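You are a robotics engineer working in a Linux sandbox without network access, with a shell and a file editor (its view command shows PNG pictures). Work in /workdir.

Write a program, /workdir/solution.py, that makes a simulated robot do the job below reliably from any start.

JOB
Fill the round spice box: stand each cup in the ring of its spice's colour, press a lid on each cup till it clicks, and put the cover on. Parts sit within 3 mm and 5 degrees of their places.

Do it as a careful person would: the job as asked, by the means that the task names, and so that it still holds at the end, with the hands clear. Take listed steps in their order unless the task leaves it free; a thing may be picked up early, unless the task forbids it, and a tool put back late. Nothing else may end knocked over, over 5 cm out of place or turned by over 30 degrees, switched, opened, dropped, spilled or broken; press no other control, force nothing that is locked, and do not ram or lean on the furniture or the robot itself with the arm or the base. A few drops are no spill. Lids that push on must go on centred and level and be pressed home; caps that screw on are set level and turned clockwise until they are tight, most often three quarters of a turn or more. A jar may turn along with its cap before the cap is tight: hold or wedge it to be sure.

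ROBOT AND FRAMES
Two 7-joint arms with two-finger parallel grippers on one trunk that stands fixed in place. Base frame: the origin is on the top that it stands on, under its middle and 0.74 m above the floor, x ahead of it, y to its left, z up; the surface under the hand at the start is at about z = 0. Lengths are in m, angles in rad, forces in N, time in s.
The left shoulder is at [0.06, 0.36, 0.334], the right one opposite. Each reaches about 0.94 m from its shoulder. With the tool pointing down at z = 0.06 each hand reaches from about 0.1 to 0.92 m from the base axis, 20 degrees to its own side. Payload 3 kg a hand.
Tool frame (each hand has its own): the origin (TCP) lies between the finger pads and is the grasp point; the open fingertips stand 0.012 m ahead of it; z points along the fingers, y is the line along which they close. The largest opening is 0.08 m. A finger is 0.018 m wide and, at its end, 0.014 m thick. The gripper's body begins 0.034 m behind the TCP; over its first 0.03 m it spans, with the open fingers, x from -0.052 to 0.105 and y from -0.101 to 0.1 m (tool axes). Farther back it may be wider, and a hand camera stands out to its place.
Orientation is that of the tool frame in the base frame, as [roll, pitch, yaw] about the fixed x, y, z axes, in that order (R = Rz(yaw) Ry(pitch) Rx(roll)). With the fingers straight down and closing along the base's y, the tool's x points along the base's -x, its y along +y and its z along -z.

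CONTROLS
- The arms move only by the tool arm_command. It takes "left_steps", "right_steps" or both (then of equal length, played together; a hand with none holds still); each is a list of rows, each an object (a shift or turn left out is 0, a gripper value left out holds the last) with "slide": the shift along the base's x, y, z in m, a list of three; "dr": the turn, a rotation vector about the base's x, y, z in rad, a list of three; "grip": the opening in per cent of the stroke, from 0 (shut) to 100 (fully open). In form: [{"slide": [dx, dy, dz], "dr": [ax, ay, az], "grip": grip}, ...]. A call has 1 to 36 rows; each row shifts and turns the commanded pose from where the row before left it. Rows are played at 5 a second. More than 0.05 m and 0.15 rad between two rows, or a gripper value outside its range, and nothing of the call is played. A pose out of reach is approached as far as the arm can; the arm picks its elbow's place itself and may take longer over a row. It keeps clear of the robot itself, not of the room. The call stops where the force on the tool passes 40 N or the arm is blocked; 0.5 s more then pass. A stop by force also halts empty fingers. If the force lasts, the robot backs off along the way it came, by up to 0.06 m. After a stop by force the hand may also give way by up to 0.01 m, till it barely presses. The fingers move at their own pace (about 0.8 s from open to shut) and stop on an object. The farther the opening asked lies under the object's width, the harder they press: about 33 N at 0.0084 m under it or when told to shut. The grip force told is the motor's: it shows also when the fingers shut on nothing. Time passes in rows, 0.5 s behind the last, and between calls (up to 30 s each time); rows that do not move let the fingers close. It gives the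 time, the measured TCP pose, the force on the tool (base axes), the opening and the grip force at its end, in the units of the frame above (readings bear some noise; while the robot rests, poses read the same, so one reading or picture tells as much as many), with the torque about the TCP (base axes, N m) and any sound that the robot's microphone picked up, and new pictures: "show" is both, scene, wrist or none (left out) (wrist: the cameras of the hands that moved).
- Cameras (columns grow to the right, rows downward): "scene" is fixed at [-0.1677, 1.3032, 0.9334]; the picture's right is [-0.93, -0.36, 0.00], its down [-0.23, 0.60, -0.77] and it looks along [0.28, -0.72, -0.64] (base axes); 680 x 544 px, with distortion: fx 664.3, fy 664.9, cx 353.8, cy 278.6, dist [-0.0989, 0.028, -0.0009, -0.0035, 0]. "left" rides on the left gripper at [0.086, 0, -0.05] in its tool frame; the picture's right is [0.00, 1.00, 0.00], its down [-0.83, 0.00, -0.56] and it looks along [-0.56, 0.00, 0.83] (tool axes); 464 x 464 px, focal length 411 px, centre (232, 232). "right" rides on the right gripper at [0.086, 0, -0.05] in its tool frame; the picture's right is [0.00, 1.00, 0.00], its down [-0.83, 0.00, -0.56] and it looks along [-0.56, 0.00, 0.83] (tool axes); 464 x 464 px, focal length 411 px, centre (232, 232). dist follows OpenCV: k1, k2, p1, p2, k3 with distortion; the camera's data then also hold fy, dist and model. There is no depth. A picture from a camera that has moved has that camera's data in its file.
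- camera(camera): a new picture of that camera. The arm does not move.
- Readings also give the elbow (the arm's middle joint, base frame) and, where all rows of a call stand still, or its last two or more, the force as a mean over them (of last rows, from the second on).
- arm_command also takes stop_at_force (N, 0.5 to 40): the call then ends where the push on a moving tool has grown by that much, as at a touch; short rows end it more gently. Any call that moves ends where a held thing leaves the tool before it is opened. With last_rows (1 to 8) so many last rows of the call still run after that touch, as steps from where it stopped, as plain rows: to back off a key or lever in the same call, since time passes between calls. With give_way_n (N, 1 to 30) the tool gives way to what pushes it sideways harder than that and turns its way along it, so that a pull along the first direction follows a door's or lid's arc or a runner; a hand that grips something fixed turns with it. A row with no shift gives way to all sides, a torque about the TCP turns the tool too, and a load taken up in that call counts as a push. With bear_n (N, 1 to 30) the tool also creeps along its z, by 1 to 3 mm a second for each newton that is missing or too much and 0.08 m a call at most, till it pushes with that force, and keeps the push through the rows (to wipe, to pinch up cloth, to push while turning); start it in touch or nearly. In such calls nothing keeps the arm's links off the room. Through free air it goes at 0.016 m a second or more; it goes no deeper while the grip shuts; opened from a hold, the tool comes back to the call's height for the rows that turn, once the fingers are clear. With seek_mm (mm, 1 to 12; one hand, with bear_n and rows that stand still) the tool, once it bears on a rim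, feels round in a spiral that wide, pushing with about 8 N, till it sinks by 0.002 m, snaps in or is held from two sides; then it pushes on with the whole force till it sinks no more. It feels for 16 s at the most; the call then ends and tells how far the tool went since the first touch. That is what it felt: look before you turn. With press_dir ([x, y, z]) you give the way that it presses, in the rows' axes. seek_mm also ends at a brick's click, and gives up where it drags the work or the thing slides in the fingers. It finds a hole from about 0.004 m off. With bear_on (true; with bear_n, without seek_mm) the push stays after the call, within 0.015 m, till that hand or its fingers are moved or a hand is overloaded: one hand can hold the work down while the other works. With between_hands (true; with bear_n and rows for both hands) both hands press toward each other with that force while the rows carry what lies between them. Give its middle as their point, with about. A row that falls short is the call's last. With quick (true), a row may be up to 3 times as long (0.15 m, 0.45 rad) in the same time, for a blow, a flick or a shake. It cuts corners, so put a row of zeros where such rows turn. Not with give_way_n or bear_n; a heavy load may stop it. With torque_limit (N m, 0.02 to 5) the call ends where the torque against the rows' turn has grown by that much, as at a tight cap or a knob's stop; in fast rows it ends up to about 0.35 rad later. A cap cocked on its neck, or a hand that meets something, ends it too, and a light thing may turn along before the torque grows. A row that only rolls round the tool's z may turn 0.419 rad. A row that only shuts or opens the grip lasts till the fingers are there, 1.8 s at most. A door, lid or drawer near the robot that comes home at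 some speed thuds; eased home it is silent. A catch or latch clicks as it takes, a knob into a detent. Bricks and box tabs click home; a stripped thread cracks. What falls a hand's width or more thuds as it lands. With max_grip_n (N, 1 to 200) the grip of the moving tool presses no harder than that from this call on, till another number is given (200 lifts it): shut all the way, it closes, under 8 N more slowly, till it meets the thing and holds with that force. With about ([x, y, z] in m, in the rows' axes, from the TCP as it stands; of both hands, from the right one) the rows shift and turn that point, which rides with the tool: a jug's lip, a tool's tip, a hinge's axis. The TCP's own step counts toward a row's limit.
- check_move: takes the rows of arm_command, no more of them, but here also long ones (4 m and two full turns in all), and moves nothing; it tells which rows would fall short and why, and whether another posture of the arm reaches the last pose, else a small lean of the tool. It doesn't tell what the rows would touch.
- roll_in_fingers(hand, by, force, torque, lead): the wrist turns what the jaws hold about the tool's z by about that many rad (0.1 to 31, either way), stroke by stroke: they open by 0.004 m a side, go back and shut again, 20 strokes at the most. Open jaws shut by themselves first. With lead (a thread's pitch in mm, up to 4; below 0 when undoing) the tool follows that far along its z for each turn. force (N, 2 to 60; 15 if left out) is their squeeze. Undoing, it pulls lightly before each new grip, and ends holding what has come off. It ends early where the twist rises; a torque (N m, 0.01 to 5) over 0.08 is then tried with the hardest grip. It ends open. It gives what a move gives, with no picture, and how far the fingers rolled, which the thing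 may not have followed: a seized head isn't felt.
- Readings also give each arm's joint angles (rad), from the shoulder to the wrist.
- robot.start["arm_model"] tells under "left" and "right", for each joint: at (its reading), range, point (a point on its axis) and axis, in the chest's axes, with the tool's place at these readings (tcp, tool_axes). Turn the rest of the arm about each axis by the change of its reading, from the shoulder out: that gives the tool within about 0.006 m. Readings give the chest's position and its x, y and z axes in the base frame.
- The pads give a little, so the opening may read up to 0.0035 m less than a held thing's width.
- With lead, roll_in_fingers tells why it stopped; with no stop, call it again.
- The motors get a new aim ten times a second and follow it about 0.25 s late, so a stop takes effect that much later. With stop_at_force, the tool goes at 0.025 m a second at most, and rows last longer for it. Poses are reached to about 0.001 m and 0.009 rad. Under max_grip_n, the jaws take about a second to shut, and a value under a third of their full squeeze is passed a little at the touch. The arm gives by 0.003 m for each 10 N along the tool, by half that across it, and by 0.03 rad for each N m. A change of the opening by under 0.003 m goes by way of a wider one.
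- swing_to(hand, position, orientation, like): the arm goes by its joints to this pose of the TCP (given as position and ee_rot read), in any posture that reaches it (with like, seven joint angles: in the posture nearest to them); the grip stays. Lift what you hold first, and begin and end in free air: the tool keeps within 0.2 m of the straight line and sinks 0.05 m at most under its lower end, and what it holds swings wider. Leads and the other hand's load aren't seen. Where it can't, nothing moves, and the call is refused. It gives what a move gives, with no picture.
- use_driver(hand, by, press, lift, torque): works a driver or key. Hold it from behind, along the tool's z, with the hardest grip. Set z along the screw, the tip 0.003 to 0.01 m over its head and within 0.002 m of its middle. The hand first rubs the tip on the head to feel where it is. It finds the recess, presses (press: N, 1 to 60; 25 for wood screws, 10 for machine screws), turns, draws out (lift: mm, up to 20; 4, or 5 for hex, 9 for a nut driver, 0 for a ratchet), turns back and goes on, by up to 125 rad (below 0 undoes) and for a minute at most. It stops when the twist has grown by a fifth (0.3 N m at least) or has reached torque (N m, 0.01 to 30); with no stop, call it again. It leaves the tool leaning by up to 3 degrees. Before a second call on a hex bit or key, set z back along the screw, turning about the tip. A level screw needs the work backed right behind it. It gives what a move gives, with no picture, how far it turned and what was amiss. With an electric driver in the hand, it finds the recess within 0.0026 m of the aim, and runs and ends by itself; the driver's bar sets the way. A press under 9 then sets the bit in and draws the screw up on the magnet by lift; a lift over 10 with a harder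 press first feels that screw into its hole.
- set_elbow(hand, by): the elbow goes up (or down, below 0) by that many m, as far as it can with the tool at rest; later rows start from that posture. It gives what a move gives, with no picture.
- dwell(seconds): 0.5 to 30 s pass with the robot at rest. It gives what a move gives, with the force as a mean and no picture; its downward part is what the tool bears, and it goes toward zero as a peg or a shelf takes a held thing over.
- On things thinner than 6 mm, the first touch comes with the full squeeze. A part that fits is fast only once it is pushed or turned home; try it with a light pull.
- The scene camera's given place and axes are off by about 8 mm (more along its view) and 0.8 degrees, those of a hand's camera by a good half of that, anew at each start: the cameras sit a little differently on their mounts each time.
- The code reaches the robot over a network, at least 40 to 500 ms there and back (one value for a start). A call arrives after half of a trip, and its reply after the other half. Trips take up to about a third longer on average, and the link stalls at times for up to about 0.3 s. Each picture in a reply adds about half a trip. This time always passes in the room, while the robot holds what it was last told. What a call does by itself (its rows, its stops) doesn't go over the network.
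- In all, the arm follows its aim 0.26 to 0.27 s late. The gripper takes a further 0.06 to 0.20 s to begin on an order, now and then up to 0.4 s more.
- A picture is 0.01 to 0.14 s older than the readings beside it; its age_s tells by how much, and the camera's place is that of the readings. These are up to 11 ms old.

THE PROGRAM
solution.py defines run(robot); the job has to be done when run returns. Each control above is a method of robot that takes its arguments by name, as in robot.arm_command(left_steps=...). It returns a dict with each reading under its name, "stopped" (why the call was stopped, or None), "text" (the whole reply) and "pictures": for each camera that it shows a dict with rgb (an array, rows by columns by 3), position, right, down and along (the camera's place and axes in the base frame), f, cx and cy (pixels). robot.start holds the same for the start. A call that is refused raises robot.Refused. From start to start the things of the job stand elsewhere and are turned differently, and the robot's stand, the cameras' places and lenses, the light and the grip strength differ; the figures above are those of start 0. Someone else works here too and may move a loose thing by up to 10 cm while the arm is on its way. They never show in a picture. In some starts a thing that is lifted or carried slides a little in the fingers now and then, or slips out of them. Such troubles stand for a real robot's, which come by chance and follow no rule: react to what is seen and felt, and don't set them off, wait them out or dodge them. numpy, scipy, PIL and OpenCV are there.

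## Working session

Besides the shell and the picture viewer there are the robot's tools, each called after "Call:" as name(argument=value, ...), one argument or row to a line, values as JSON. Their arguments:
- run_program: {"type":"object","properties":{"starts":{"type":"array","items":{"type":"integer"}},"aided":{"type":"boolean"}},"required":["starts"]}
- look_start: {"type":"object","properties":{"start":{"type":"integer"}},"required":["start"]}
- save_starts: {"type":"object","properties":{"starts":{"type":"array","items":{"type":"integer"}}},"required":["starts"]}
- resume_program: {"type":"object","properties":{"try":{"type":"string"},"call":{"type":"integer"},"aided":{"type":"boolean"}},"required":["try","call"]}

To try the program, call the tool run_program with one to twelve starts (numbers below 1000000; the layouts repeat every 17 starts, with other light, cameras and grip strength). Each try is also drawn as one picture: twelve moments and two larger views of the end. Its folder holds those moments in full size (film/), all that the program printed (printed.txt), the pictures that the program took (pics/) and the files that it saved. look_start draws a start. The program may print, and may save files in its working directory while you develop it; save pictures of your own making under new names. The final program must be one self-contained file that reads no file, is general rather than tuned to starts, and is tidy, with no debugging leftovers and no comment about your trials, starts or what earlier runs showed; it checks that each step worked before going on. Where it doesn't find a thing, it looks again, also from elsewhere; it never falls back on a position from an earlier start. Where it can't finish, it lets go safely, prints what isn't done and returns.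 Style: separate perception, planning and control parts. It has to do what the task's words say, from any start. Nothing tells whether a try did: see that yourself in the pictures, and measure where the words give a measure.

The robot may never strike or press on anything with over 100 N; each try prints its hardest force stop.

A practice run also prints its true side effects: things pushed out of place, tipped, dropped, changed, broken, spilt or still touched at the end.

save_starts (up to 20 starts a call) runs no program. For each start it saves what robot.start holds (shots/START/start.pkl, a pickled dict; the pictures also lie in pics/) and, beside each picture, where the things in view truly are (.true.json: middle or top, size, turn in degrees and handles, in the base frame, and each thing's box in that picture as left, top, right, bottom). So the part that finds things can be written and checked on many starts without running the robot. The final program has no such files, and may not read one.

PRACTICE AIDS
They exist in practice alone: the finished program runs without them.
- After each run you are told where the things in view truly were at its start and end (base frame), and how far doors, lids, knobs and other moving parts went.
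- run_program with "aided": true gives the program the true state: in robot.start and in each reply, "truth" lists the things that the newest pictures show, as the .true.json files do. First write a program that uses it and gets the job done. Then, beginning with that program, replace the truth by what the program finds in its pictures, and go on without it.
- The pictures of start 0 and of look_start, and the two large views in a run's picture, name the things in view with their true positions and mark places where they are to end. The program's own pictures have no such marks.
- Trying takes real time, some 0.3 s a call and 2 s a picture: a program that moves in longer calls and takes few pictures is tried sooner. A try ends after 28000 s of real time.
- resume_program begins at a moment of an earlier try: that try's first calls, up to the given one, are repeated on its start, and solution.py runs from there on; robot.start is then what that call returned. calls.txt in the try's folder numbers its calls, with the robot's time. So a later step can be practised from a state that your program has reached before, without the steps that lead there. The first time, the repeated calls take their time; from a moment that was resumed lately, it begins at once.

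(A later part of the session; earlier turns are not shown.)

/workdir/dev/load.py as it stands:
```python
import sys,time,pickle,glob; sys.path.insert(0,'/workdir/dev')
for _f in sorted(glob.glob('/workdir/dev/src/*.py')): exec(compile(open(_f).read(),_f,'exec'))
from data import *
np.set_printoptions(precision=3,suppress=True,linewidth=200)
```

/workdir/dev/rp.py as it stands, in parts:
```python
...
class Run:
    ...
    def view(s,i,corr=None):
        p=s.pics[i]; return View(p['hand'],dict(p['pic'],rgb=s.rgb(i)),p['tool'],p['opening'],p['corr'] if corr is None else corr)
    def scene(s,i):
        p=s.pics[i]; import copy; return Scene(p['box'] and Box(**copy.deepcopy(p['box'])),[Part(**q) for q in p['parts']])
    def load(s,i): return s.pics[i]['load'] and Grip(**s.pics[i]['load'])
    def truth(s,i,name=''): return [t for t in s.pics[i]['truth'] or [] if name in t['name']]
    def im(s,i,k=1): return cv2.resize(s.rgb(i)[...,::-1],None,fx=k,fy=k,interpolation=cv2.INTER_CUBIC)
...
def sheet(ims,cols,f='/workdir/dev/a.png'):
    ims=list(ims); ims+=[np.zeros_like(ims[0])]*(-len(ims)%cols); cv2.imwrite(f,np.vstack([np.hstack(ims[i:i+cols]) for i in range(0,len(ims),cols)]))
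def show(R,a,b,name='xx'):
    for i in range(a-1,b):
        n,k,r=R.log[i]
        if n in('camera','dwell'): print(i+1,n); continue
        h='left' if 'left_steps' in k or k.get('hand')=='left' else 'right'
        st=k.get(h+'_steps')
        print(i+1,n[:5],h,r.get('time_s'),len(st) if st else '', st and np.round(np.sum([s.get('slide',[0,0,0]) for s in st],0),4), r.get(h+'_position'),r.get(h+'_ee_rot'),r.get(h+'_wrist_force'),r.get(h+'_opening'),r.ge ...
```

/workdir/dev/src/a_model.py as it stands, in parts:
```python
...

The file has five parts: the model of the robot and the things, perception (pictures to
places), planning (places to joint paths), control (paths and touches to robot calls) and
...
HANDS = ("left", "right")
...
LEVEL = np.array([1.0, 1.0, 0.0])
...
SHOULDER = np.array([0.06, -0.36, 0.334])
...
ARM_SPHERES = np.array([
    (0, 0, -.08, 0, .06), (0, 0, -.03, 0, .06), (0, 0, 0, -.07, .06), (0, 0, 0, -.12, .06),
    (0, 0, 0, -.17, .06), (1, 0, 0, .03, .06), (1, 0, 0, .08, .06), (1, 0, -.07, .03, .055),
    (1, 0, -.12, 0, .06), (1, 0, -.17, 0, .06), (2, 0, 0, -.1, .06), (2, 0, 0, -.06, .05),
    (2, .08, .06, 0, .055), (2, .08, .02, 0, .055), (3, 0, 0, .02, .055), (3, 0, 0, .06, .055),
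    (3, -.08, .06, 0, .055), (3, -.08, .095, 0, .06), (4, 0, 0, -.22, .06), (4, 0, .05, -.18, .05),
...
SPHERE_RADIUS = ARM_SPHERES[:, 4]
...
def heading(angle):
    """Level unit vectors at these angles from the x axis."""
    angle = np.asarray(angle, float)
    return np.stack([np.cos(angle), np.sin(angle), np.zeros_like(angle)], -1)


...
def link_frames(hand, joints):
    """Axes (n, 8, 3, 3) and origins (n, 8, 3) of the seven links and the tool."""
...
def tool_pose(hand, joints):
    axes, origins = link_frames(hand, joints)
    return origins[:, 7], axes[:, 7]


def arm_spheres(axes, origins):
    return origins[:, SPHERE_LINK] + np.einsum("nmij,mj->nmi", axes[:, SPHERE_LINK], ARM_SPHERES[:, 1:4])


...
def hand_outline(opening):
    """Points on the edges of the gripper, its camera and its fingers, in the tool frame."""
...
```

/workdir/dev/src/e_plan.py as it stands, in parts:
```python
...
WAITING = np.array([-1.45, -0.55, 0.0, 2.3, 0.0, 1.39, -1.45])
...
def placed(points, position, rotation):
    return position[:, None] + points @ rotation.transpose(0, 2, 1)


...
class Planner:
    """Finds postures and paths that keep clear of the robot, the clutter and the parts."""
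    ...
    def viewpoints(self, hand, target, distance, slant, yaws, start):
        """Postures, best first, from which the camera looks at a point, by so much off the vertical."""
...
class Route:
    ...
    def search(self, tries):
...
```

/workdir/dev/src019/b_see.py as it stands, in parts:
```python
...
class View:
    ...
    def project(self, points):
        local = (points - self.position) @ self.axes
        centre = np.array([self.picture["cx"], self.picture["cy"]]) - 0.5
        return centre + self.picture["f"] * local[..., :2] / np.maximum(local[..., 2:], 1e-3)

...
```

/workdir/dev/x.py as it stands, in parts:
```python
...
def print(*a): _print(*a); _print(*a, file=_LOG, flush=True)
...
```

```bash
cd /workdir; cat > dev/drops.py <<'E'
exec(open('/workdir/dev/rp.py').read())
import os,re
def drops(pat='021*'):
  for d in sorted(glob.glob('/workdir/runs/'+pat)):
    R=Run(os.path.basename(d)+'/'); known=[]
    for l in open(d+'/notes.txt'):
        m=re.search(r'DROP (\w+) (\S+) (\d) (\w+) pics (\d+) (\d+) at (.*)',l)
        if not m: continue
        kind,spice,ring,mode,a,b,at=m.groups(); a,b,at=int(a),int(b),np.array(eval(at)); spice=spice.strip('-')
        T={tuple(np.round(t['centre'],2)) if kind=='lid' else t['name']:t for i in range(a,b) for t in R.truth(i,spice+' cup' if spice else 'lid')}.values()
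        before=[np.array(t['centre']) for i in range(max(a-3,0),a) for t in R.truth(i,'lid')] if kind=='lid' and mode!='table' else []
        T=[t for t in T if all(np.linalg.norm(t['centre']-c)>0.004 for c in before+known)]
        t=min(T,key=lambda t:np.linalg.norm(t['centre']-at)) if T else None
        if t and kind=='lid': known.append(np.array(t['centre']))
        yield dict(R=R,run=os.path.basename(d),kind=kind,spice=spice,ring=int(ring),mode=mode,pics=list(range(a,b)),at=at,t=t)
E
cat > dev/q.py <<'E'
exec(open('/workdir/dev/drops.py').read())
for n,D in enumerate(drops()):
    t=D['t']; box=D['R'].scene(D['pics'][0]).box
    if t is None: print(n,D['run'],'none'); continue
    c=np.array(t['centre']); dr=[np.linalg.norm((c-box.ring(i))[:2]) for i in range(7)]
    print(n,D['run'][4:],D['kind'],D['mode'],'ring',D['ring'],'n',len(D['pics']),'filled',len(box.filled),len(box.lidded),'z',c[2],'tilt',t['tilt'],'from at',round(np.linalg.norm((c-D['at'])[:2])*1e3),'r',round(np.linalg.norm((c-box.centre)[:2])*1e3),'near ring',np.argmin(dr),round(min(dr)*1e3))
print(t)
E
python3 dev/q.py; grep -h TABLE runs/021*/notes.txt | cut -c1-150 | grep -v '\[\]' ;  grep -h TABLE runs/021*/notes.txt | wc -l; grep -h -B1 -A1 worked runs/021*/notes.txt | cut -c1-120 | head -50; grep STOPPED runs/021_start13/notes.txt
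```

```text
0 start0 cup still ring 2 n 2 filled 2 0 z 0.032 tilt 29 from at 14 r 61 near ring 2 3
1 start0 cup still ring 3 n 3 filled 2 0 z 0.024 tilt 0 from at 1 r 63 near ring 3 0
2 start0 cup moving ring 4 n 4 filled 2 0 z 0.03 tilt 93 from at 65 r 64 near ring 5 1
3 start0 cup still ring 5 n 4 filled 2 0 z 0.02 tilt 180 from at 134 r 205 near ring 5 143
4 start0 cup moving ring 6 n 4 filled 2 0 z 0.025 tilt 164 from at 129 r 177 near ring 6 121
5 start1 cup moving ring 2 n 4 filled 2 0 z 0.037 tilt 105 from at 41 r 79 near ring 3 39
6 start1 cup moving ring 3 n 4 filled 2 0 z 0.03 tilt 102 from at 69 r 65 near ring 4 2
7 start1 cup still ring 4 n 4 filled 2 0 z 0.043 tilt 60 from at 44 r 61 near ring 3 18
8 start1 cup still ring 5 n 4 filled 2 0 z 0.024 tilt 0 from at 2 r 64 near ring 5 2
9 start1 cup still ring 6 n 4 filled 2 0 z 0.024 tilt 0 from at 7 r 63 near ring 6 1
10 start12 lid still ring 1 n 4 filled 7 1 z 0.034 tilt 64 from at 17 r 44 near ring 1 23
11 start12 lid still ring 2 n 4 filled 7 1 z 0.044 tilt 29 from at 8 r 49 near ring 2 15
12 start12 lid moving ring 3 n 4 filled 7 1 z 0.041 tilt 87 from at 63 r 86 near ring 2 30
13 start12 lid still ring 4 n 4 filled 7 1 z 0.047 tilt 8 from at 4 r 62 near ring 4 4
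14 start13 lid moving ring 2 n 4 filled 7 2 z 0.006 tilt 0 from at 52 r 137 near ring 2 75
15 start13 lid moving ring 3 n 4 filled 7 2 z 0.006 tilt 0 from at 65 r 144 near ring 3 83
16 start13 lid moving ring 4 n 3 filled 7 2 z 0.006 tilt 0 from at 147 r 199 near ring 4 135
17 start13 lid still ring 5 n 3 filled 7 2 z 0.052 tilt 6 from at 2 r 43 near ring 5 21
18 start2 cup moving ring 0 n 4 filled 0 0 z 0.036 tilt 0 from at 40 r 39 near ring 3 25
19 start2 cup still ring 1 n 4 filled 0 0 z 0.024 tilt 0 from at 0 r 63 near ring 1 0
20 start2 cup moving ring 2 n 4 filled 0 0 z 0.076 tilt 0 from at 55 r 35 near ring 3 30
21 start2 cup still ring 3 n 4 filled 0 0 z 0.051 tilt 59 from at 29 r 82 near ring 3 30
22 start2 cup still ring 4 n 4 filled 0 0 z 0.032 tilt 147 from at 98 r 59 near ring 6 5
23 start2 cup still ring 5 n 4 filled 0 0 z 0.024 tilt 0 from at 0 r 63 near ring 5 0
24 start2 cup still ring 6 n 4 filled 0 0 z 0.024 tilt 90 from at 154 r 214 near ring 1 159
25 start3 lid moving ring 2 n 4 filled 7 2 z 0.022 tilt 135 from at 93 r 144 near ring 1 91
26 start3 lid still ring 3 n 3 filled 7 2 z 0.04 tilt 104 from at 27 r 51 near ring 4 29
27 start3 lid moving ring 4 n 3 filled 7 2 z 0.023 tilt 52 from at 53 r 117 near ring 4 54
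28 start3 lid still ring 5 n 4 filled 7 2 z 0.044 tilt 0 from at 1 r 62 near ring 5 1
29 start4 cup moving ring 4 n 4 filled 4 0 z 0.03 tilt 92 from at 7 r 64 near ring 4 2
30 start4 cup still ring 5 n 3 filled 4 0 z 0.024 tilt 0 from at 1 r 63 near ring 5 1
31 start4 cup still ring 6 n 3 filled 4 0 z 0.031 tilt 22 from at 7 r 64 near ring 6 0
32 start6 cup table ring 5 n 4 filled 0 0 z 0.029 tilt 145 from at 132 r 206 near ring 2 148
33 start6 cup moving ring 0 n 4 filled 0 0 z 0.036 tilt 0 from at 61 r 61 near ring 3 15
34 start6 cup still ring 1 n 4 filled 0 0 z 0.033 tilt 33 from at 5 r 60 near ring 1 4
35 start6 cup still ring 2 n 4 filled 0 0 z 0.024 tilt 0 from at 0 r 63 near ring 2 0
36 start6 cup moving ring 3 n 4 filled 0 0 z 0.03 tilt 81 from at 66 r 64 near ring 4 0
37 start6 cup moving ring 4 n 4 filled 0 0 z 0.031 tilt 112 from at 63 r 1 near ring 0 1
38 start6 cup still ring 6 n 4 filled 0 0 z 0.03 tilt 18 from at 8 r 62 near ring 6 1
39 start7 cup moving ring 2 n 2 filled 2 0 z 0.03 tilt 79 from at 22 r 63 near ring 2 1
40 start7 cup moving ring 3 n 3 filled 2 0 z 0.031 tilt 21 from at 52 r 63 near ring 4 1
41 start7 cup moving ring 4 n 4 filled 2 0 z 0.064 tilt 0 from at 48 r 16 near ring 0 16
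42 start7 cup still ring 5 n 4 filled 2 0 z 0.024 tilt 0 from at 1 r 63 near ring 5 0
43 start7 cup moving ring 6 n 4 filled 2 0 z 0.03 tilt 94 from at 8 r 64 near ring 6 1
44 start8 lid table ring 0 n 3 filled 0 0 z 0.006 tilt 0 from at 31 r 364 near ring 2 303
45 start8 lid table ring 0 n 3 filled 0 0 z 0.006 tilt 0 from at 52 r 316 near ring 2 260
46 start8 lid moving ring 1 n 4 filled 7 1 z 0.052 tilt 7 from at 33 r 35 near ring 0 35
47 start8 lid moving ring 2 n 4 filled 7 1 z 0.04 tilt 101 from at 28 r 36 near ring 2 29
48 start8 lid still ring 3 n 4 filled 7 1 z 0.052 tilt 5 from at 1 r 49 near ring 3 14
49 start8 lid moving ring 4 n 4 filled 7 1 z 0.061 tilt 15 from at 48 r 18 near ring 0 18
{'name': 'cup lid', 'centre': [0.317, -0.058, 0.061], 'size': [0.05, 0.05, 0.012], 'yaw': -8.0, 'tilt': 15, 'foot_top_z': [0.046, 0.076]}
   394.1 #181 p39 TABLE cup [{'name': 'turmeric cup', 'centre': [0.54, -0.08, 0.029], 'size': [0.048, 0.048, 0.04], 'yaw': -111.0, 'tilt': 145, 'foot_
   207.4 #107 p27 TABLE lid [{'name': 'cup lid', 'centre': [0.267, 0.334, 0.012], 'size': [0.05, 0.05, 0.012], 'yaw': 10.0, 'tilt': 14, 'foot_top_z': 
   324.9 #173 p38 TABLE lid [{'name': 'cup lid', 'centre': [0.267, 0.334, 0.012], 'size': [0.05, 0.05, 0.012], 'yaw': 10.0, 'tilt': 14, 'foot_top_z': 
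40
   531.6 #282 p57 pushed [ 0.61 -1.53  9.2 ] 0 [-0.5  1.3 -0.5] True
   538.1 #283 p57 worked [ 0.02  0.66 -0.  ] [-1.6 -0.3  2.7]
   539.3 #284 p57 pushed [-0.17  0.65  0.  ] 0 [-0.9 -1.   0.4] True
--
   409.8 #219 p46 pushed [0.03 0.19 8.7 ] 0 [-0.9 -0.3  0. ] True
   416.2 #220 p46 worked [-0.55 -0.56  0.2 ] [ 0.  -0.4  0.1]
   417.1 #221 p46 pushed [-0.55 -0.46  0.1 ] 0 [0.9 0.2 0.1] True
--
   500.5 #272 p56 pushed [-0.13  0.57  8.85] 0 [-0.6 -0.9 -0.4] True
   506.9 #273 p56 worked [-0.06  0.7   0.35] [ 0.6 -0.9  1. ]
   507.9 #274 p56 pushed [-0.06  0.7   0.35] 0 [-0.4 -0.5  0.5] True
--
   640.8 #353 p71 pushed [-0.62 -0.4   8.39] 0 [ 0.2 -0.3 -1.5] True
   647.2 #354 p71 worked [ 0.21  0.34 -0.1 ] [-0.4  0.4  1.2]
   648.2 #355 p71 pushed [ 0.21  0.34 -0.1 ] 0 [-0.1  0.1 -0.7] True
--
   801.3 #446 p86 pushed [0.32 0.08 4.91] 0 [-0.1 -0.6 -0.1] True
   807.7 #447 p86 worked [ 0.12  0.12 -0.08] [0.4 0.  3.7]
   808.9 #448 p86 pushed [ 0.22 -0.02 -0.09] 1 [-0.3  0.7  2.2] True
--
   589.0 #303 p58 pushed [-0.61 -0.59  4.39] 0 [ 0.5  0.2 -1. ] True
   595.4 #304 p58 worked [-0.87  0.05  0.2 ] [ 0.9 -0.4  2.5]
   596.6 #305 p58 pushed [-0.87 -0.05  0.3 ] 0 [ 0.9 -0.3  1.1] True
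--
   875.9 #468 p87 pushed [0.38 0.33 4.4 ] 0 [0.3 0.8 0. ] True
   882.4 #469 p87 worked [-0.53 -0.15  0.1 ] [-0.6  0.9  4.3]
   883.5 #470 p87 pushed [-0.52 -0.07  0.1 ] 1 [-1.1  0.   1.8] True
--
   587.1 #326 p68 pushed [0.77 0.71 8.1 ] 0 [-0.1 -0.2 -1.1] True
   593.5 #327 p68 worked [ 0.27  1.01 -0.2 ] [-0.5  0.6  3.3]
   594.7 #328 p68 pushed [ 0.2   1.13 -0.1 ] 0 [-0.7  0.   1. ] True
--
   679.3 #381 p78 pushed [ 1.34 -0.77  9.  ] 0 [-0.2  0.7  0.2] True
   685.7 #382 p78 worked [0.08 0.64 0.1 ] [-0.1 -0.8  0.5]
   686.8 #383 p78 pushed [0.08 0.64 0.1 ] 0 [-0.8 -0.2  0.6] True
   128.2 #67 p17 STOPPED swing_to stopped (right hand): the force on the tool passed its limit at 40 N (the readings are from after the stop); the commanded pose is now the measured one
   129.4 #68 p17 STOPPED swing_to stopped (right hand): the force on the tool passed its limit at 42 N (the readings are from after the stop); the commanded pose is now the measured one
```

```bash
cd /workdir; head -12 runs/021_start13/notes.txt | cut -c1-400; cat > dev/q.py <<'E'
exec(open('/workdir/dev/rp.py').read())
R=Run('021_start13')
show(R,60,72)
for i in range(64,69): print(R.log[i][1], R.log[i][2].get('left_joint angles'), R.log[i][2].get('right_elbow'),R.log[i][2].get('right_wrist_torque'))
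E
python3 dev/q.py | cut -c1-420; ls runs/021_start13 runs/021_start13/film; cat dev/data.py
```

```text
    54.6 #41 p11 survey 12  cover(0.404,0.698 t1.2)  lid(0.034,0.726 t1.0)  lid(0.178,0.748 t1.0)  lid(0.100,0.525 t2.6)  lid(0.205,0.660 t2.0)  lid(0.294,0.869 t1.0)  lid(0.368,0.165 t4.4)  lid(0.149,0.155 t2.6) turmeric cup(0.398,0.251 t3.2) pepper cup(0.315,0.279 t2.3) cardamom cup(0.274,0.207 t2.3) chilli cup(0.534,0.290 t2.9) cinnamon cup(0.424,0.037 t3.6) coriander cup(0.530,0.178 t1.1) salt
   128.2 #67 p17 STOPPED swing_to stopped (right hand): the force on the tool passed its limit at 40 N (the readings are from after the stop); the commanded pose is now the measured one
   129.4 #68 p17 STOPPED swing_to stopped (right hand): the force on the tool passed its limit at 42 N (the readings are from after the stop); the commanded pose is now the measured one
   163.4 #91 p23 calibrated True {'left': array([-3.35,  3.39, -1.26, 17.17,  8.91,  3.56]), 'right': array([-3.51,  1.02, -2.54, -3.71, -4.52,  6.94])} [328.64 453.74   0.  ] 329.29647722347295 ('salt', 'pepper', 'coriander', 'cinnamon', 'turmeric', 'chilli', 'cardamom')
   163.4 #91 p23 survey 12  cover(0.398,0.699 t1.7)  lid(0.027,0.724 t1.0)  lid(0.172,0.745 t1.0)  lid(0.091,0.533 t2.6)  lid(0.198,0.662 t2.0)  lid(0.290,0.865 t1.0)  lid(0.377,0.164 t4.4) pepper cup(0.314,0.286 t2.3) turmeric cup(0.394,0.256 t3.2) cardamom cup(0.283,0.207 t2.3) chilli cup(0.528,0.289 t2.9)  lid(0.146,0.162 t2.0) cinnamon cup(0.430,0.035 t3.6) coriander cup(0.528,0.184 t1.1) salt
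   163.4 #91 p23 take  lid(0.377,0.164 t4.4) [left lean 0.30 yaw 5.37 at [0.377, 0.164, 0.0] c0.1 m0.46] [left lean 0.30 yaw 6.53 at [0.329, 0.454, 0.037] c1.6 m0.26]
   208.3 #99 p24 place fix(0.3779,0.1639 s0.61 v1.00) [ 1.09 -0.17  0.  ]
   212.4 #102 p25 place fix(0.3800,0.1662 s0.01 v1.00) [2.08 2.36 0.  ]
lid: it isn't where it was seen
   220.3 #107 p26 looked pepper cup(0.313,0.283 t3.2) turmeric cup(0.397,0.253 t4.1) cardamom cup(0.283,0.207 t3.1) cinnamon cup(0.430,0.034 t4.4)  lid(0.299,0.118 t1.0)
   220.3 #107 p26 take  lid(0.091,0.533 t2.6) [left lean 0.60 yaw 1.31 at [0.091, 0.533, 0.0] c0.8 m0.21] [left lean 0.60 yaw 1.05 at [0.1, 0.84, 0.0] c0.1 m0.94]
   231.4 #113 p27 place fix(0.0933,0.5308 s0.61 v1.00) [ 2.59 -1.7   0.  ]
60 camera
61 swing left 117.9  None [0.3813, 0.5367, 0.3039] [2.339, -0.225, 2.99] [1.1, 0.0, -0.1] 0.0801 [-1.005, -0.817, 0.819, 2.868, -0.368, 0.702, -0.291]   []
62 swing left 121.2  None [0.3357, 0.4331, 0.1339] [-3.14, -0.096, -1.555] [-0.1, -0.9, -0.3] 0.0801 [-1.428, -1.412, 1.484, 2.936, 1.489, 1.524, 0.363]   []
63 dwell
64 camera
65 swing left 125.2  None [0.2854, 0.6211, 0.4295] [-3.075, 0.1, -2.896] [0.3, 0.3, 0.7] 0.0801 [-1.37, -0.761, 0.337, 2.466, 0.354, 1.405, -0.935]   []
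66 swing left 126.7  None [0.1065, 0.7442, 0.4575] [3.131, 0.007, -3.142] [0.0, 0.4, 0.2] 0.0801 [-1.443, -0.553, -0.007, 2.292, 0.002, 1.391, -1.45]   []
67 swing right 128.2  None [0.2573, -0.7975, 0.5537] [-2.859, -0.133, -2.643] [-4.0, 3.2, -0.3] 0.08 [-1.286, -0.415, 0.143, 2.016, -0.051, 1.244, -1.656] stopped (right hand): the force on the tool passed its limit at 40 N (  []
68 swing right 129.4  None [0.2678, -0.795, 0.5524] [-2.822, -0.084, -2.684] [-1.6, 1.5, 0.2] 0.08 [-1.272, -0.426, 0.138, 2.039, -0.016, 1.203, -1.604] stopped (right hand): the force on the tool passed its limit at 42 N (  []
69 swing right 132.9  None [0.7222, -0.4538, 0.482] [3.052, 0.279, -3.105] [-0.2, 0.1, -0.3] 0.08 [-0.382, 0.192, 0.229, 1.52, 0.106, 1.18, -0.239]   []
70 swing right 135.7  None [0.5939, 0.2491, 0.3081] [2.814, -0.381, 2.677] [0.0, 0.8, -0.3] 0.08 [0.572, 0.855, 0.342, 0.972, 0.216, 1.145, 1.232]   []
71 swing right 137.4  None [0.3641, 0.4176, 0.2269] [-3.141, -0.595, 2.355] [-0.3, -0.1, -0.8] 0.08 [0.93, 1.089, 0.363, 0.784, 0.274, 1.127, 1.765]   []
72 dwell
{'hand': 'left', 'position': [0.2857150247775818, 0.6203150933542637, 0.42977944130254075], 'like': [-1.4436842105263157, -0.780506877459552, 0.3905263157894736, 2.4628033708711223, 0.391842105263158, 1.4238983287109204, -0.9734210526315787], 'orientation': [-3.0765822194409767, 0.09672190237066758, -2.8949959975386514]} [-1.37, -0.761, 0.337, 2.466, 0.354, 1.405, -0.935] [0.0465, -0.2667, 0.6457] [-0.03, 0.0, 0.02]
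{'hand': 'left', 'position': [0.10661876043664799, 0.7440496725053901, 0.45740297715714356], 'like': [-1.45, -0.5549736194093922, 5.363780079452129e-19, 2.293804574753666, -1.564435856506871e-19, 1.3888620175362492, -1.45], 'orientation': [3.127794247075301, 0.0016748968686979282, 3.1415810979498136]} [-1.443, -0.553, -0.007, 2.292, 0.002, 1.391, -1.45] [0.0465, -0.2667, 0.6457] [-0.01, 0.02, -0.01]
{'hand': 'right', 'position': [0.5334249522402796, -0.7126446221323415, 0.7168054487666948], 'like': [-1.0273466136266756, -0.20838881632353412, 0.37477315819113377, 1.5958286821235412, -0.14052307898279506, 0.9858461393042768, -1.9972057983257716], 'orientation': [-2.5061510867431944, -0.49083387291745084, -1.9072867901424735]} [-1.443, -0.553, -0.005, 2.293, 0.0, 1.389, -1.447] [0.058, -0.3062, 0.6561] [-0.11, -0.2
{'hand': 'right', 'position': [0.705104327389894, -0.4676320285464952, 0.4716091828038469], 'like': [-0.23608734832566158, 0.12227890385381107, 0.0028724237793344154, 1.6476847376060404, 0.30746350662824595, 1.1131274834215588, -0.24025389610389625], 'orientation': [2.8954759171251236, 0.3038392868463755, 3.009979652612243]} [-1.443, -0.553, -0.007, 2.293, 0.0, 1.389, -1.447] [0.0538, -0.2997, 0.6555] [-0.09, -0.12, 
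{'hand': 'right', 'position': [0.7229238230000293, -0.4531625216535857, 0.481172151501973], 'like': [-0.3751260478515023, 0.19278529705912367, 0.22397003415446243, 1.5209386458393794, 0.10603656945781517, 1.1773936825688414, -0.23836363636363633], 'orientation': [3.0538180470678573, 0.2796596958090125, -3.1043675217570788]} [-1.443, -0.553, -0.007, 2.293, 0.0, 1.388, -1.447] [0.1966, -0.3933, 0.6311] [-0.03, -0.02, -
runs/021_start13:
calls.txt
film
film.png
notes.txt
pics
printed.txt
solution.py
spy.pkl

runs/021_start13/film:
00_0s.png
01_37s.png
02_85s.png
03_128s.png
04_162s.png
05_264s.png
06_328s.png
07_455s.png
08_563s.png
09_776s.png
10_907s.png
11_1017s.png
import pickle,glob
LAY=pickle.load(open('/workdir/dev/layouts.pkl','rb'))
def survey(i):
    f=glob.glob(f'/workdir/runs/00[456]_start{i}/survey.pkl')[0]
    return pickle.load(open(f,'rb'))['shots']
```

View /workdir/runs/021_start13/film/03_128s.png

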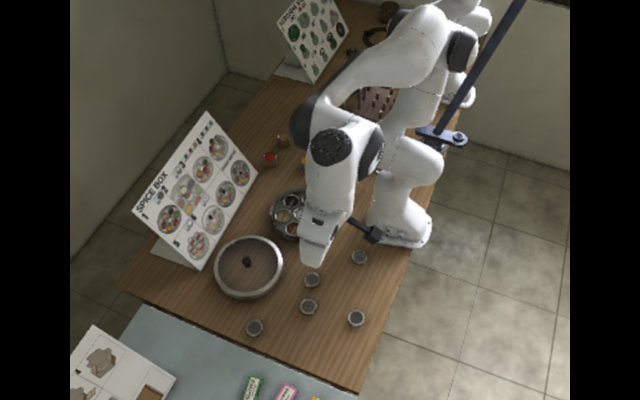

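```bash
cd /workdir; cat > dev/q.py <<'E'
exec(open('/workdir/dev/rp.py').read())
R=Run('021_start13')
for i in range(66,69): print(R.log[i][2].get('right_wrist_torque'), R.log[i][2].get('right_wrist_force'))
sheet([R.im(i) for i in range(6,12)],3)
for i in range(6,12): print(R.pics[i]['tool'][0])
E
python3 dev/q.py; ls start0 shots | head -40
```

```text
[-0.11, -0.23, -0.23] [-4.0, 3.2, -0.3]
[-0.09, -0.12, -0.04] [-1.6, 1.5, 0.2]
[-0.03, -0.02, -0.04] [-0.2, 0.1, -0.3]
[ 0.251 -0.705  0.467]
[ 0.432 -0.496  0.467]
[ 0.435 -0.238  0.467]
[ 0.269 -0.024  0.467]
[ 0.536 -0.1    0.413]
[ 0.579 -0.519  0.412]
shots:
0
1
10
11
12
13
14
15
16
2
3
4
5
6
7
8
9

start0:
pics
```

View /workdir/dev/a.png

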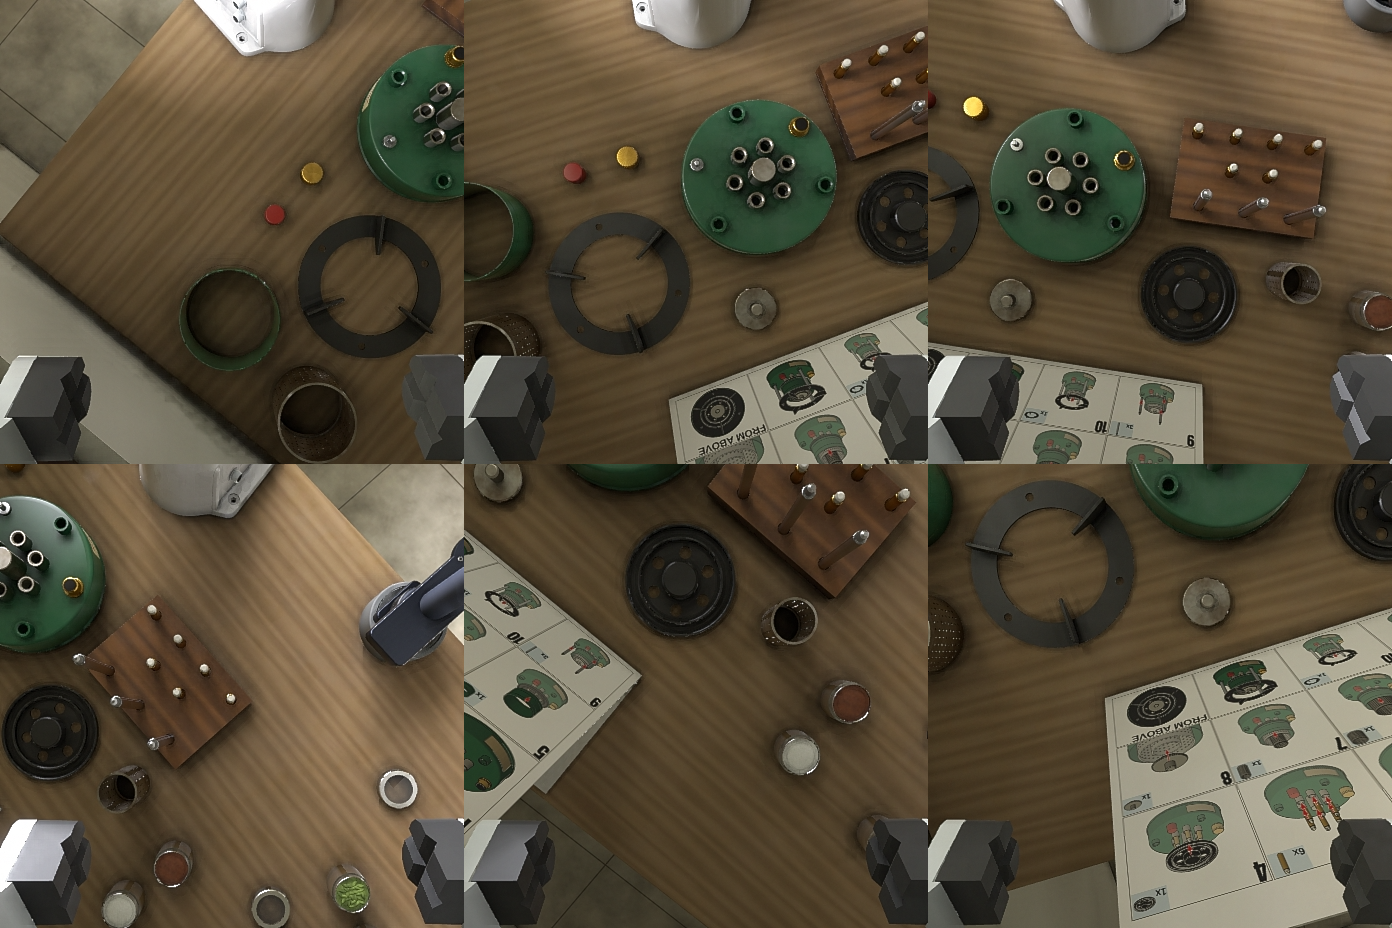

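```bash
cd /workdir; ls shots/13 shots/13/*; cat > dev/q.py <<'E'
exec(open('/workdir/dev/rp.py').read())
ims=[]
for i in range(17):
    S=pickle.load(open(f'/workdir/shots/{i}/start.pkl','rb')); p=S['pictures']['scene']
    im=p['rgb'][...,::-1].copy(); cv2.putText(im,str(i),(10,40),0,1.3,(0,0,255),3)
    A=np.c_[p['right'],p['down'],p['along']]
    for y in (-1.0,-0.85,0.85,1.0):
        P=np.array([[x,y,0] for x in np.linspace(-0.1,0.7,30)]); L=(P-p['position'])@A
        uv=L[:,:2]/L[:,2:]; r2=(uv**2).sum(1,keepdims=True); uv=uv*(1+p['dist'][0]*r2+p['dist'][1]*r2**2)*p['f']+[p['cx'],p['cy']]
        for u in uv:
            if abs(u).max()<2000: cv2.circle(im,tuple(u.astype(int).tolist()),2,(0,255,255),-1)
    ims.append(cv2.resize(im,(476,381),interpolation=cv2.INTER_AREA)); print(i,np.round(p['position'],2),np.round(p['along'],2),np.round(S['left_position'],2),np.round(S['right_position'],2))
sheet(ims,4)
E
python3 dev/q.py
```

```text
shots/13/start.pkl

shots/13:
pics
start.pkl

shots/13/pics:
000_left.json
000_left.png
000_left.true.json
000_right.json
000_right.png
000_right.true.json
000_scene.json
000_scene.png
000_scene.true.json
0 [-0.17  1.3   0.93] [ 0.28 -0.72 -0.64] [0.47 0.48 0.33] [0.56 0.04 0.32]
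1 [-0.08 -0.06  1.13] [ 0.27  0.02 -0.96] [0.64 0.2  0.25] [ 0.69 -0.36  0.25]
2 [ 0.04 -0.12  1.1 ] [ 0.21  0.03 -0.98] [0.57 0.04 0.24] [ 0.45 -0.34  0.26]
3 [ 0.12 -0.19  0.96] [ 0.14  0.42 -0.9 ] [0.36 0.56 0.29] [0.67 0.   0.25]
4 [0.04 0.17 1.16] [ 0.18  0.01 -0.98] [0.42 0.48 0.35] [0.48 0.08 0.25]
5 [ 0.02 -0.27  0.86] [ 0.29  0.58 -0.76] [0.07 0.78 0.26] [0.6  0.03 0.27]
6 [-0.14  0.31  0.96] [ 0.39 -0.41 -0.83] [0.64 0.09 0.27] [ 0.56 -0.4   0.34]
7 [-0.29  0.89  0.78] [ 0.49 -0.55 -0.67] [0.45 0.5  0.34] [0.62 0.08 0.3 ]
8 [0.08 0.04 1.1 ] [ 0.18 -0.11 -0.98] [0.56 0.05 0.33] [ 0.51 -0.42  0.24]
9 [-0.07 -0.17  0.92] [ 0.42  0.39 -0.82] [0.33 0.45 0.31] [0.48 0.02 0.3 ]
10 [-0.12 -0.31  0.94] [ 0.4   0.41 -0.82] [0.63 0.29 0.27] [ 0.63 -0.22  0.24]
11 [0.09 0.1  1.12] [ 0.12  0.02 -0.99] [0.5  0.45 0.32] [ 0.56 -0.06  0.27]
12 [0.05 0.18 1.16] [ 0.14 -0.05 -0.99] [0.43 0.52 0.34] [ 0.53 -0.04  0.25]
13 [-0.08  1.19  1.28] [ 0.23 -0.53 -0.81] [0.07 0.78 0.24] [0.55 0.1  0.35]
14 [-0.08 -0.27  0.92] [ 0.32  0.45 -0.84] [0.31 0.48 0.33] [0.54 0.02 0.31]
15 [-0.03  0.06  1.11] [ 0.26 -0.1  -0.96] [0.55 0.08 0.34] [ 0.39 -0.34  0.33]
16 [0.08 0.92 0.7 ] [ 0.18 -0.78 -0.6 ] [0.65 0.26 0.29] [ 0.51 -0.26  0.34]
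```

View /workdir/dev/a.png

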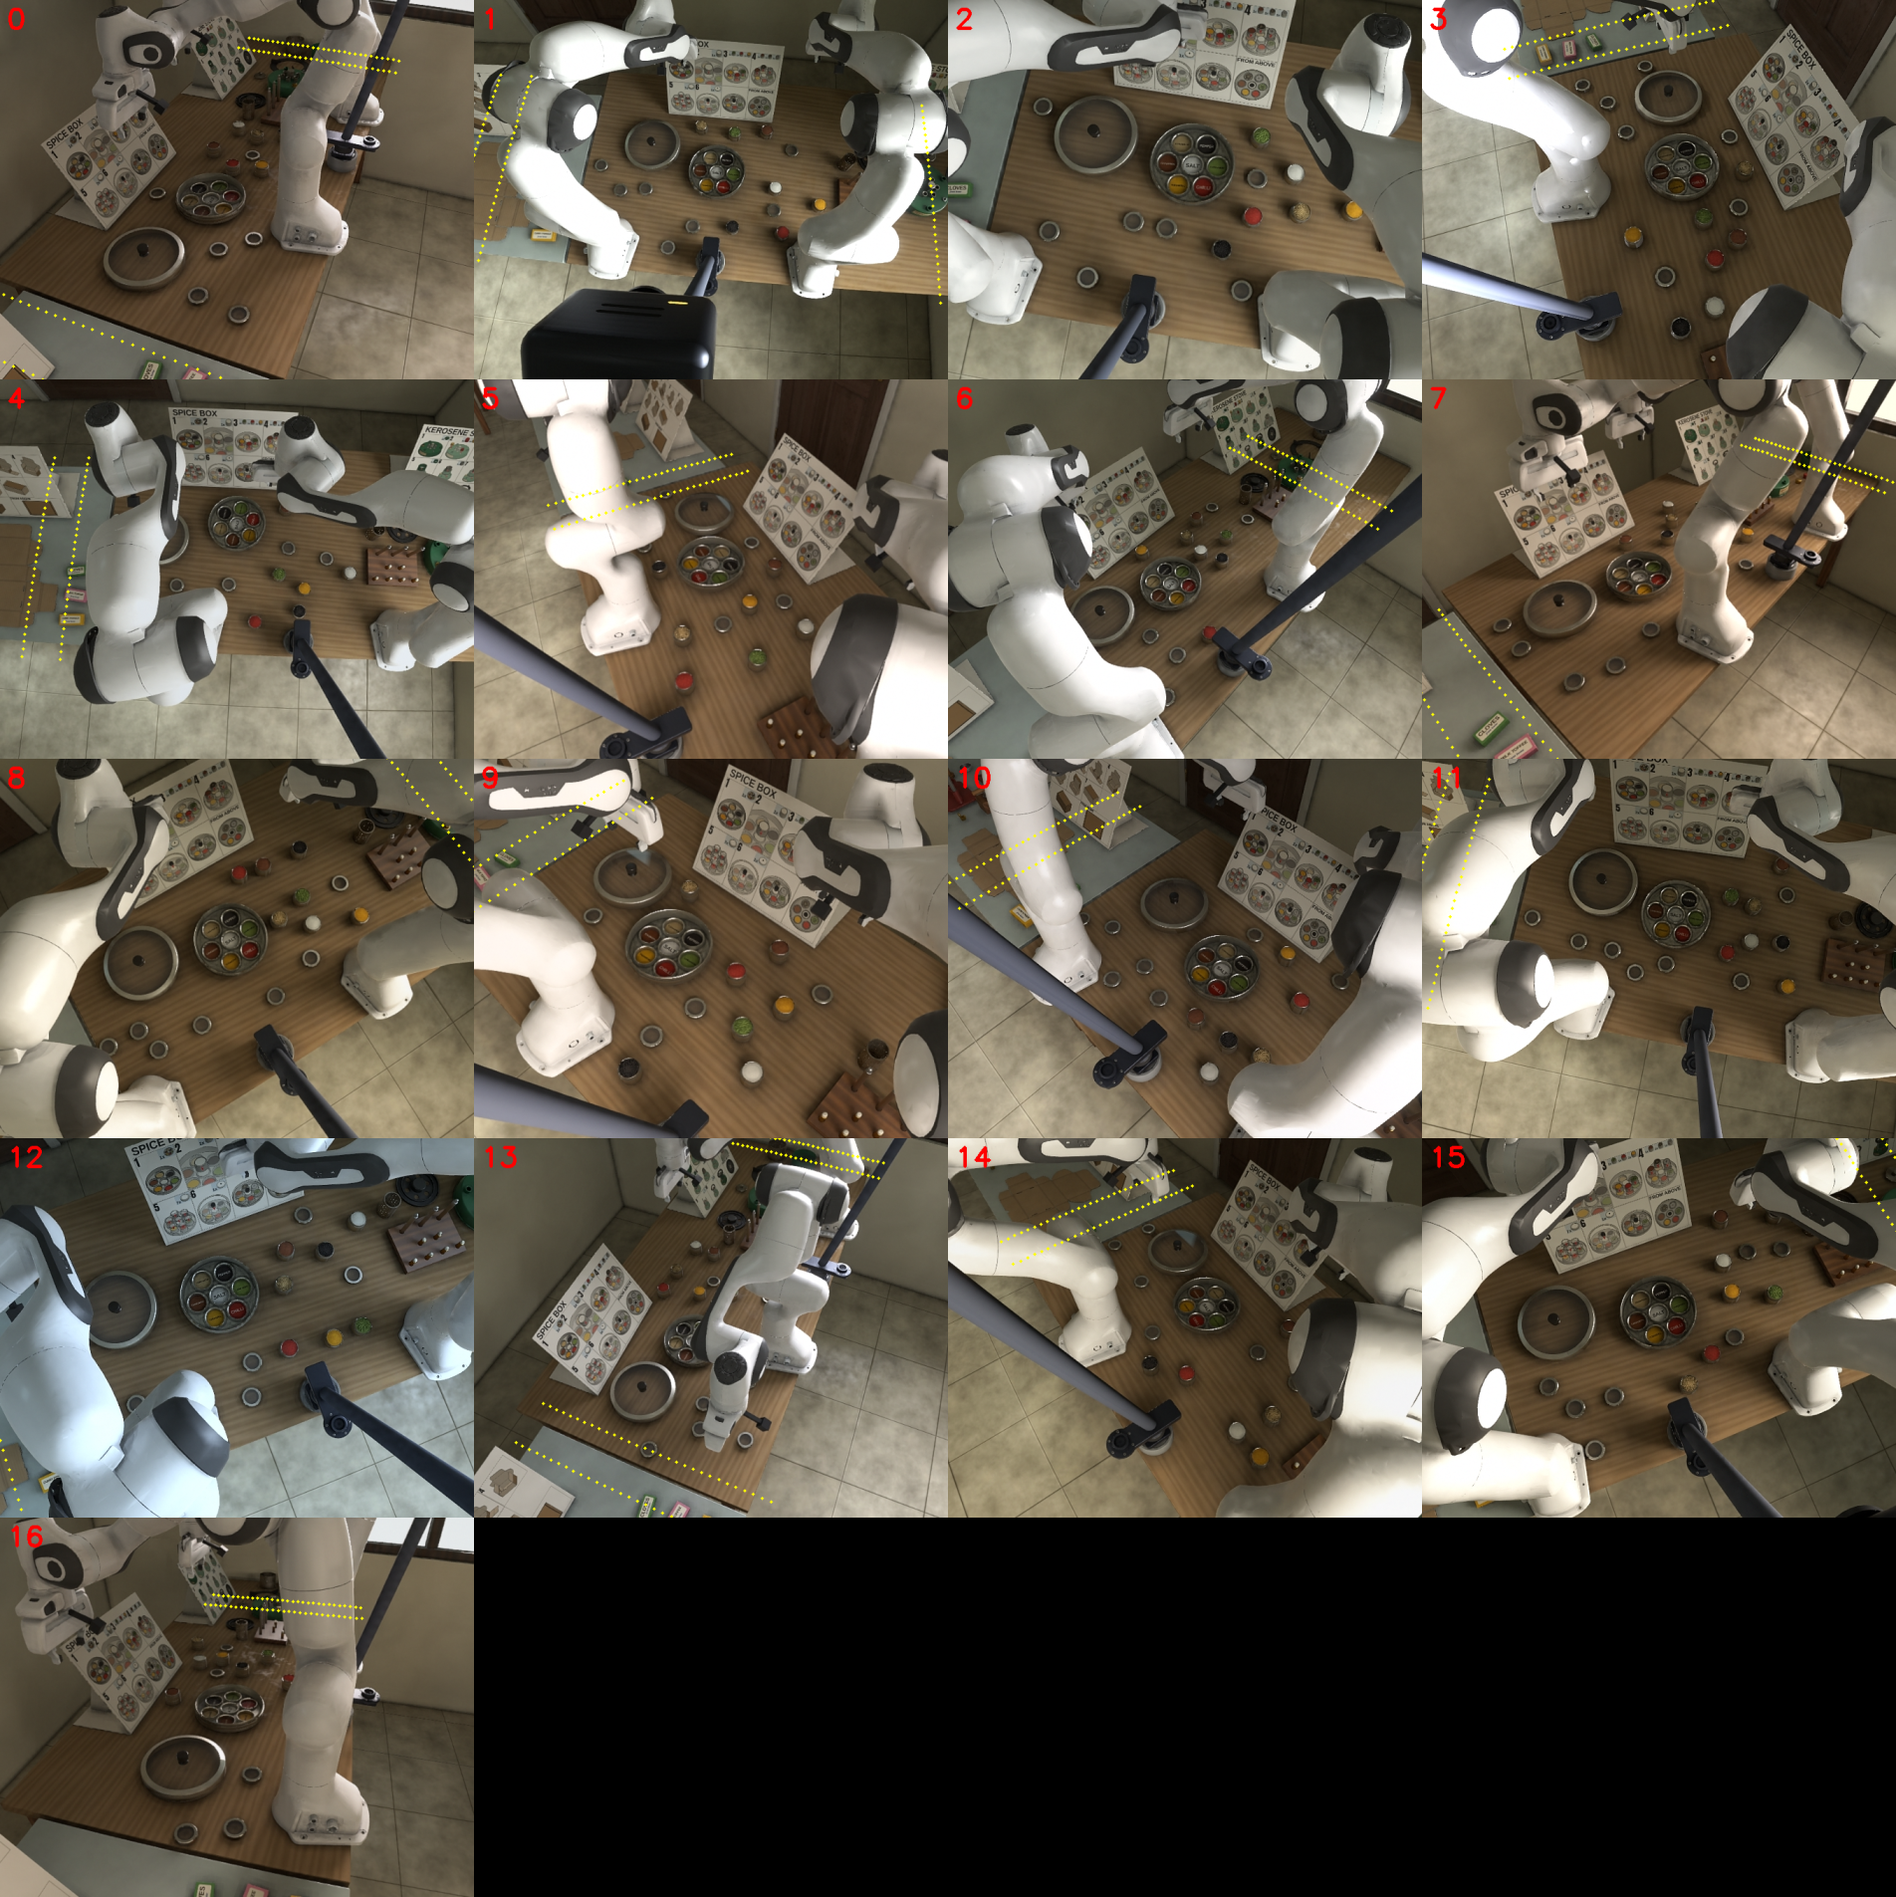

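```bash
cd /workdir; cat > dev/q.py <<'E'
exec(open('/workdir/dev/rp.py').read())
R=Run('021_start13'); v=R.view(6,R.pics[30]['corr'] if R.pics[30]['hand']=='right' else np.array([-3.51,1.02,-2.54,-3.71,-4.52,6.94])*1e-3)
def hit(v,u,z):
    d=v.axes@np.r_[(np.array(u)-232)/411,1]; return v.position+d*(z-v.position[2])/d[2]
print('table edge',hit(v,(0,234),0),hit(v,(265,460),0),'wall foot',hit(v,(0,144),-0.74),hit(v,(50,176),-0.74))
S=pickle.load(open(f'/workdir/shots/13/start.pkl','rb')); p=S['pictures']['scene']; A=np.c_[p['right'],p['down'],p['along']]
cv2.imwrite('dev/a.png',cv2.resize(p['rgb'][...,::-1],None,fx=1.5,fy=1.5))
def hs(u,z):
    K=np.array([[p['f'],0,p['cx']],[0,p['fy'],p['cy']],[0,0,1]]); n=cv2.undistortPoints(np.array([[u]],float),K,np.array(p['dist']))[0,0]; d=A@np.r_[n,1]; return p['position']+d*(z-p['position'][2])/d[2]
k=680/476
print('front wall foot',hs(((482-476)*k,(1300-1143)*k),-0.74),hs(((630-476)*k,(1212-1143)*k),-0.74))
for j in (R.log[66][2]['right_joint angles'],R.log[67][2]['right_joint angles'],WAITING):
    j=np.array(j); sp=arm_spheres(*link_frames('right',j))[0]; i=(sp[:,1]-SPHERE_RADIUS).argmin(); print((sp[:,1]-SPHERE_RADIUS).min(),ARM_SPHERES[i],placed(hand_outline(0.08),*tool_pose('right',j))[0,:,1].min())
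import os
for d in sorted(glob.glob('/workdir/runs/0[12][189]*')):
    if not os.path.exists(d+'/spy.pkl'): continue
    R=Run(os.path.basename(d)+'/'); out=[]
    for h in HANDS:
        J=np.array([r[h+'_joint angles'] for n,k,r in R.log if h+'_joint angles' in r]); sp=arm_spheres(*link_frames(h,J))
        out+=[(sp[...,1]-SPHERE_RADIUS).min() if h=='right' else (sp[...,1]+SPHERE_RADIUS).max(),(sp[...,0]+SPHERE_RADIUS).max(),(sp[...,0]-SPHERE_RADIUS).min(),(sp[...,2]+SPHERE_RADIUS).max()]
    sl=[t['centre'][1] for q in R.pics for t in q['truth'] or [] if 'narrow sleeve' in t['name']]
    print(os.path.basename(d),np.round(out,2),sl[:1])
E
python3 dev/q.py
```

```text
table edge [-0.045 -0.857  0.   ] [ 0.426 -0.868  0.   ] wall foot [-0.59  -0.869 -0.74 ] [-0.396 -0.849 -0.74 ]
front wall foot [ 1.993  0.188 -0.74 ] [ 1.552 -0.917 -0.74 ]
-0.8719889968534924 [ 7.     0.    -0.078 -0.058  0.028] -0.8794563211049248
-0.8703896973878127 [ 7.     0.    -0.078 -0.058  0.028] -0.8777143995879912
-0.8491446344900306 [ 7.     0.    -0.078 -0.058  0.028] -0.843182555313019
018_start1 [ 0.93  0.78 -0.14  0.8  -0.87  0.76 -0.31  0.78] []
018_start13 [ 1.03  0.73 -0.14  1.01 -0.87  0.74 -0.1   0.81] [-0.08]
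018_start3 [ 0.9   0.73 -0.14  0.78 -0.87  0.77 -0.1   0.91] []
018_start5 [ 1.03  0.75 -0.15  0.81 -0.87  0.81 -0.15  0.78] [-0.08]
019_start10 [ 0.93  0.81 -0.11  0.83 -0.87  0.76 -0.12  0.78] [-0.48]
019_start11 [ 0.87  0.73 -0.14  0.78 -0.87  0.73 -0.1   0.79] []
019_start12 [ 0.87  0.73 -0.19  0.78 -0.87  0.73 -0.13  0.78] [-0.38]
019_start14 [ 0.88  0.73 -0.22  0.91 -0.91  0.8  -0.14  0.83] [-0.28]
019_start15 [ 0.87  0.75 -0.12  0.85 -0.87  0.73 -0.16  0.86] []
019_start16 [ 0.87  0.73 -0.2   0.78 -0.87  0.74 -0.13  0.78] [-0.48]
019_start2 [ 0.87  0.73 -0.08  0.83 -0.87  0.73 -0.12  0.93] [-0.58]
019_start4 [ 0.87  0.73 -0.19  0.78 -0.87  0.74 -0.14  0.84] [-0.28]
019_start6 [ 0.87  0.73 -0.09  0.81 -0.87  0.73 -0.11  0.78] [-0.58]
019_start7 [ 0.89  0.73 -0.11  0.96 -0.88  0.81 -0.08  0.93] [-0.18]
019_start8 [ 0.87  0.73 -0.11  0.93 -0.87  0.73 -0.08  0.78] []
019_start9 [ 0.89  0.73 -0.21  0.78 -0.88  0.86 -0.12  0.97] [-0.18]
021_start0 [ 0.89  0.73 -0.21  0.78 -0.87  0.77 -0.1   0.85] [-0.18]
021_start1 [ 0.87  0.73 -0.16  0.8  -0.87  0.75 -0.15  0.78] []
021_start12 [ 0.87  0.73 -0.22  0.78 -0.87  0.74 -0.12  0.82] [-0.38]
021_start13 [ 0.89  0.76 -0.23  0.95 -0.87  0.76 -0.12  1.  ] [-0.08]
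021_start2 [ 0.87  0.74 -0.09  0.78 -0.87  0.73 -0.16  0.78] [-0.58]
021_start3 [ 0.89  0.73 -0.22  0.78 -0.87  0.82 -0.14  0.85] []
021_start4 [ 0.87  0.73 -0.16  0.89 -0.87  0.73 -0.13  0.85] [-0.28]
021_start6 [ 0.93  0.77 -0.09  0.83 -0.87  0.76 -0.13  0.78] [-0.58]
021_start7 [ 0.89  0.73 -0.2   0.78 -0.87  0.78 -0.14  0.93] [-0.18]
021_start8 [ 0.87  0.73 -0.18  0.84 -0.95  0.73 -0.15  0.78] []
```

```bash
cd /workdir; cat > dev/q.py <<'E'
exec(open('/workdir/dev/rp.py').read())
R=Run('019_start2'); corr=[p['corr'] for p in R.pics if p['hand']=='left'][-1]
ims=[]
for i in (0,1,5):
    v=R.view(i,corr); im=R.im(i,1.5)
    for x in np.arange(0,0.9,0.1):
        for y in np.arange(0.2,1.2,0.1):
            u=v.project(np.array([x,y,0]))*1.5
            if abs(u).max()<2000: cv2.circle(im,tuple(u.astype(int).tolist()),3,(0,0,255),-1); cv2.putText(im,f'{x:.1f},{y:.1f}',tuple(u.astype(int).tolist()),0,0.45,(0,255,255),1)
    ims.append(im)
sheet(ims,3)
P=Planner()
for b,r in ((-1.1,0.325),(-0.95,0.3),(-0.85,0.3),(-0.8,0.325),(-0.35,0.325)):
    J=np.array(P.viewpoints('right',SHOULDER*LEVEL+r*heading(b),0.56,-0.06,b+np.array([0,-0.2,0.2]),WAITING)); sp=arm_spheres(*link_frames('right',J)); print(b,r,(sp[...,1]-SPHERE_RADIUS).min(1))
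for j7 in (0,-0.3,-0.6):
    j=WAITING.copy(); j[6]=j7; sp=arm_spheres(*link_frames('right',j)); print(j7,(sp[...,1]-SPHERE_RADIUS).min(1))
E
python3 dev/q.py
```

```text
-1.1 0.325 [-0.867 -0.867 -0.906 -0.867]
-0.95 0.3 [-0.799 -0.799 -0.8   -0.799]
-0.85 0.3 [-0.764 -0.764 -0.764 -0.763]
-0.8 0.325 [-0.763 -0.763 -0.824 -0.762]
-0.35 0.325 [-0.595 -0.595 -0.595 -0.616]
0 [-0.803]
-0.3 [-0.803]
-0.6 [-0.823]
```

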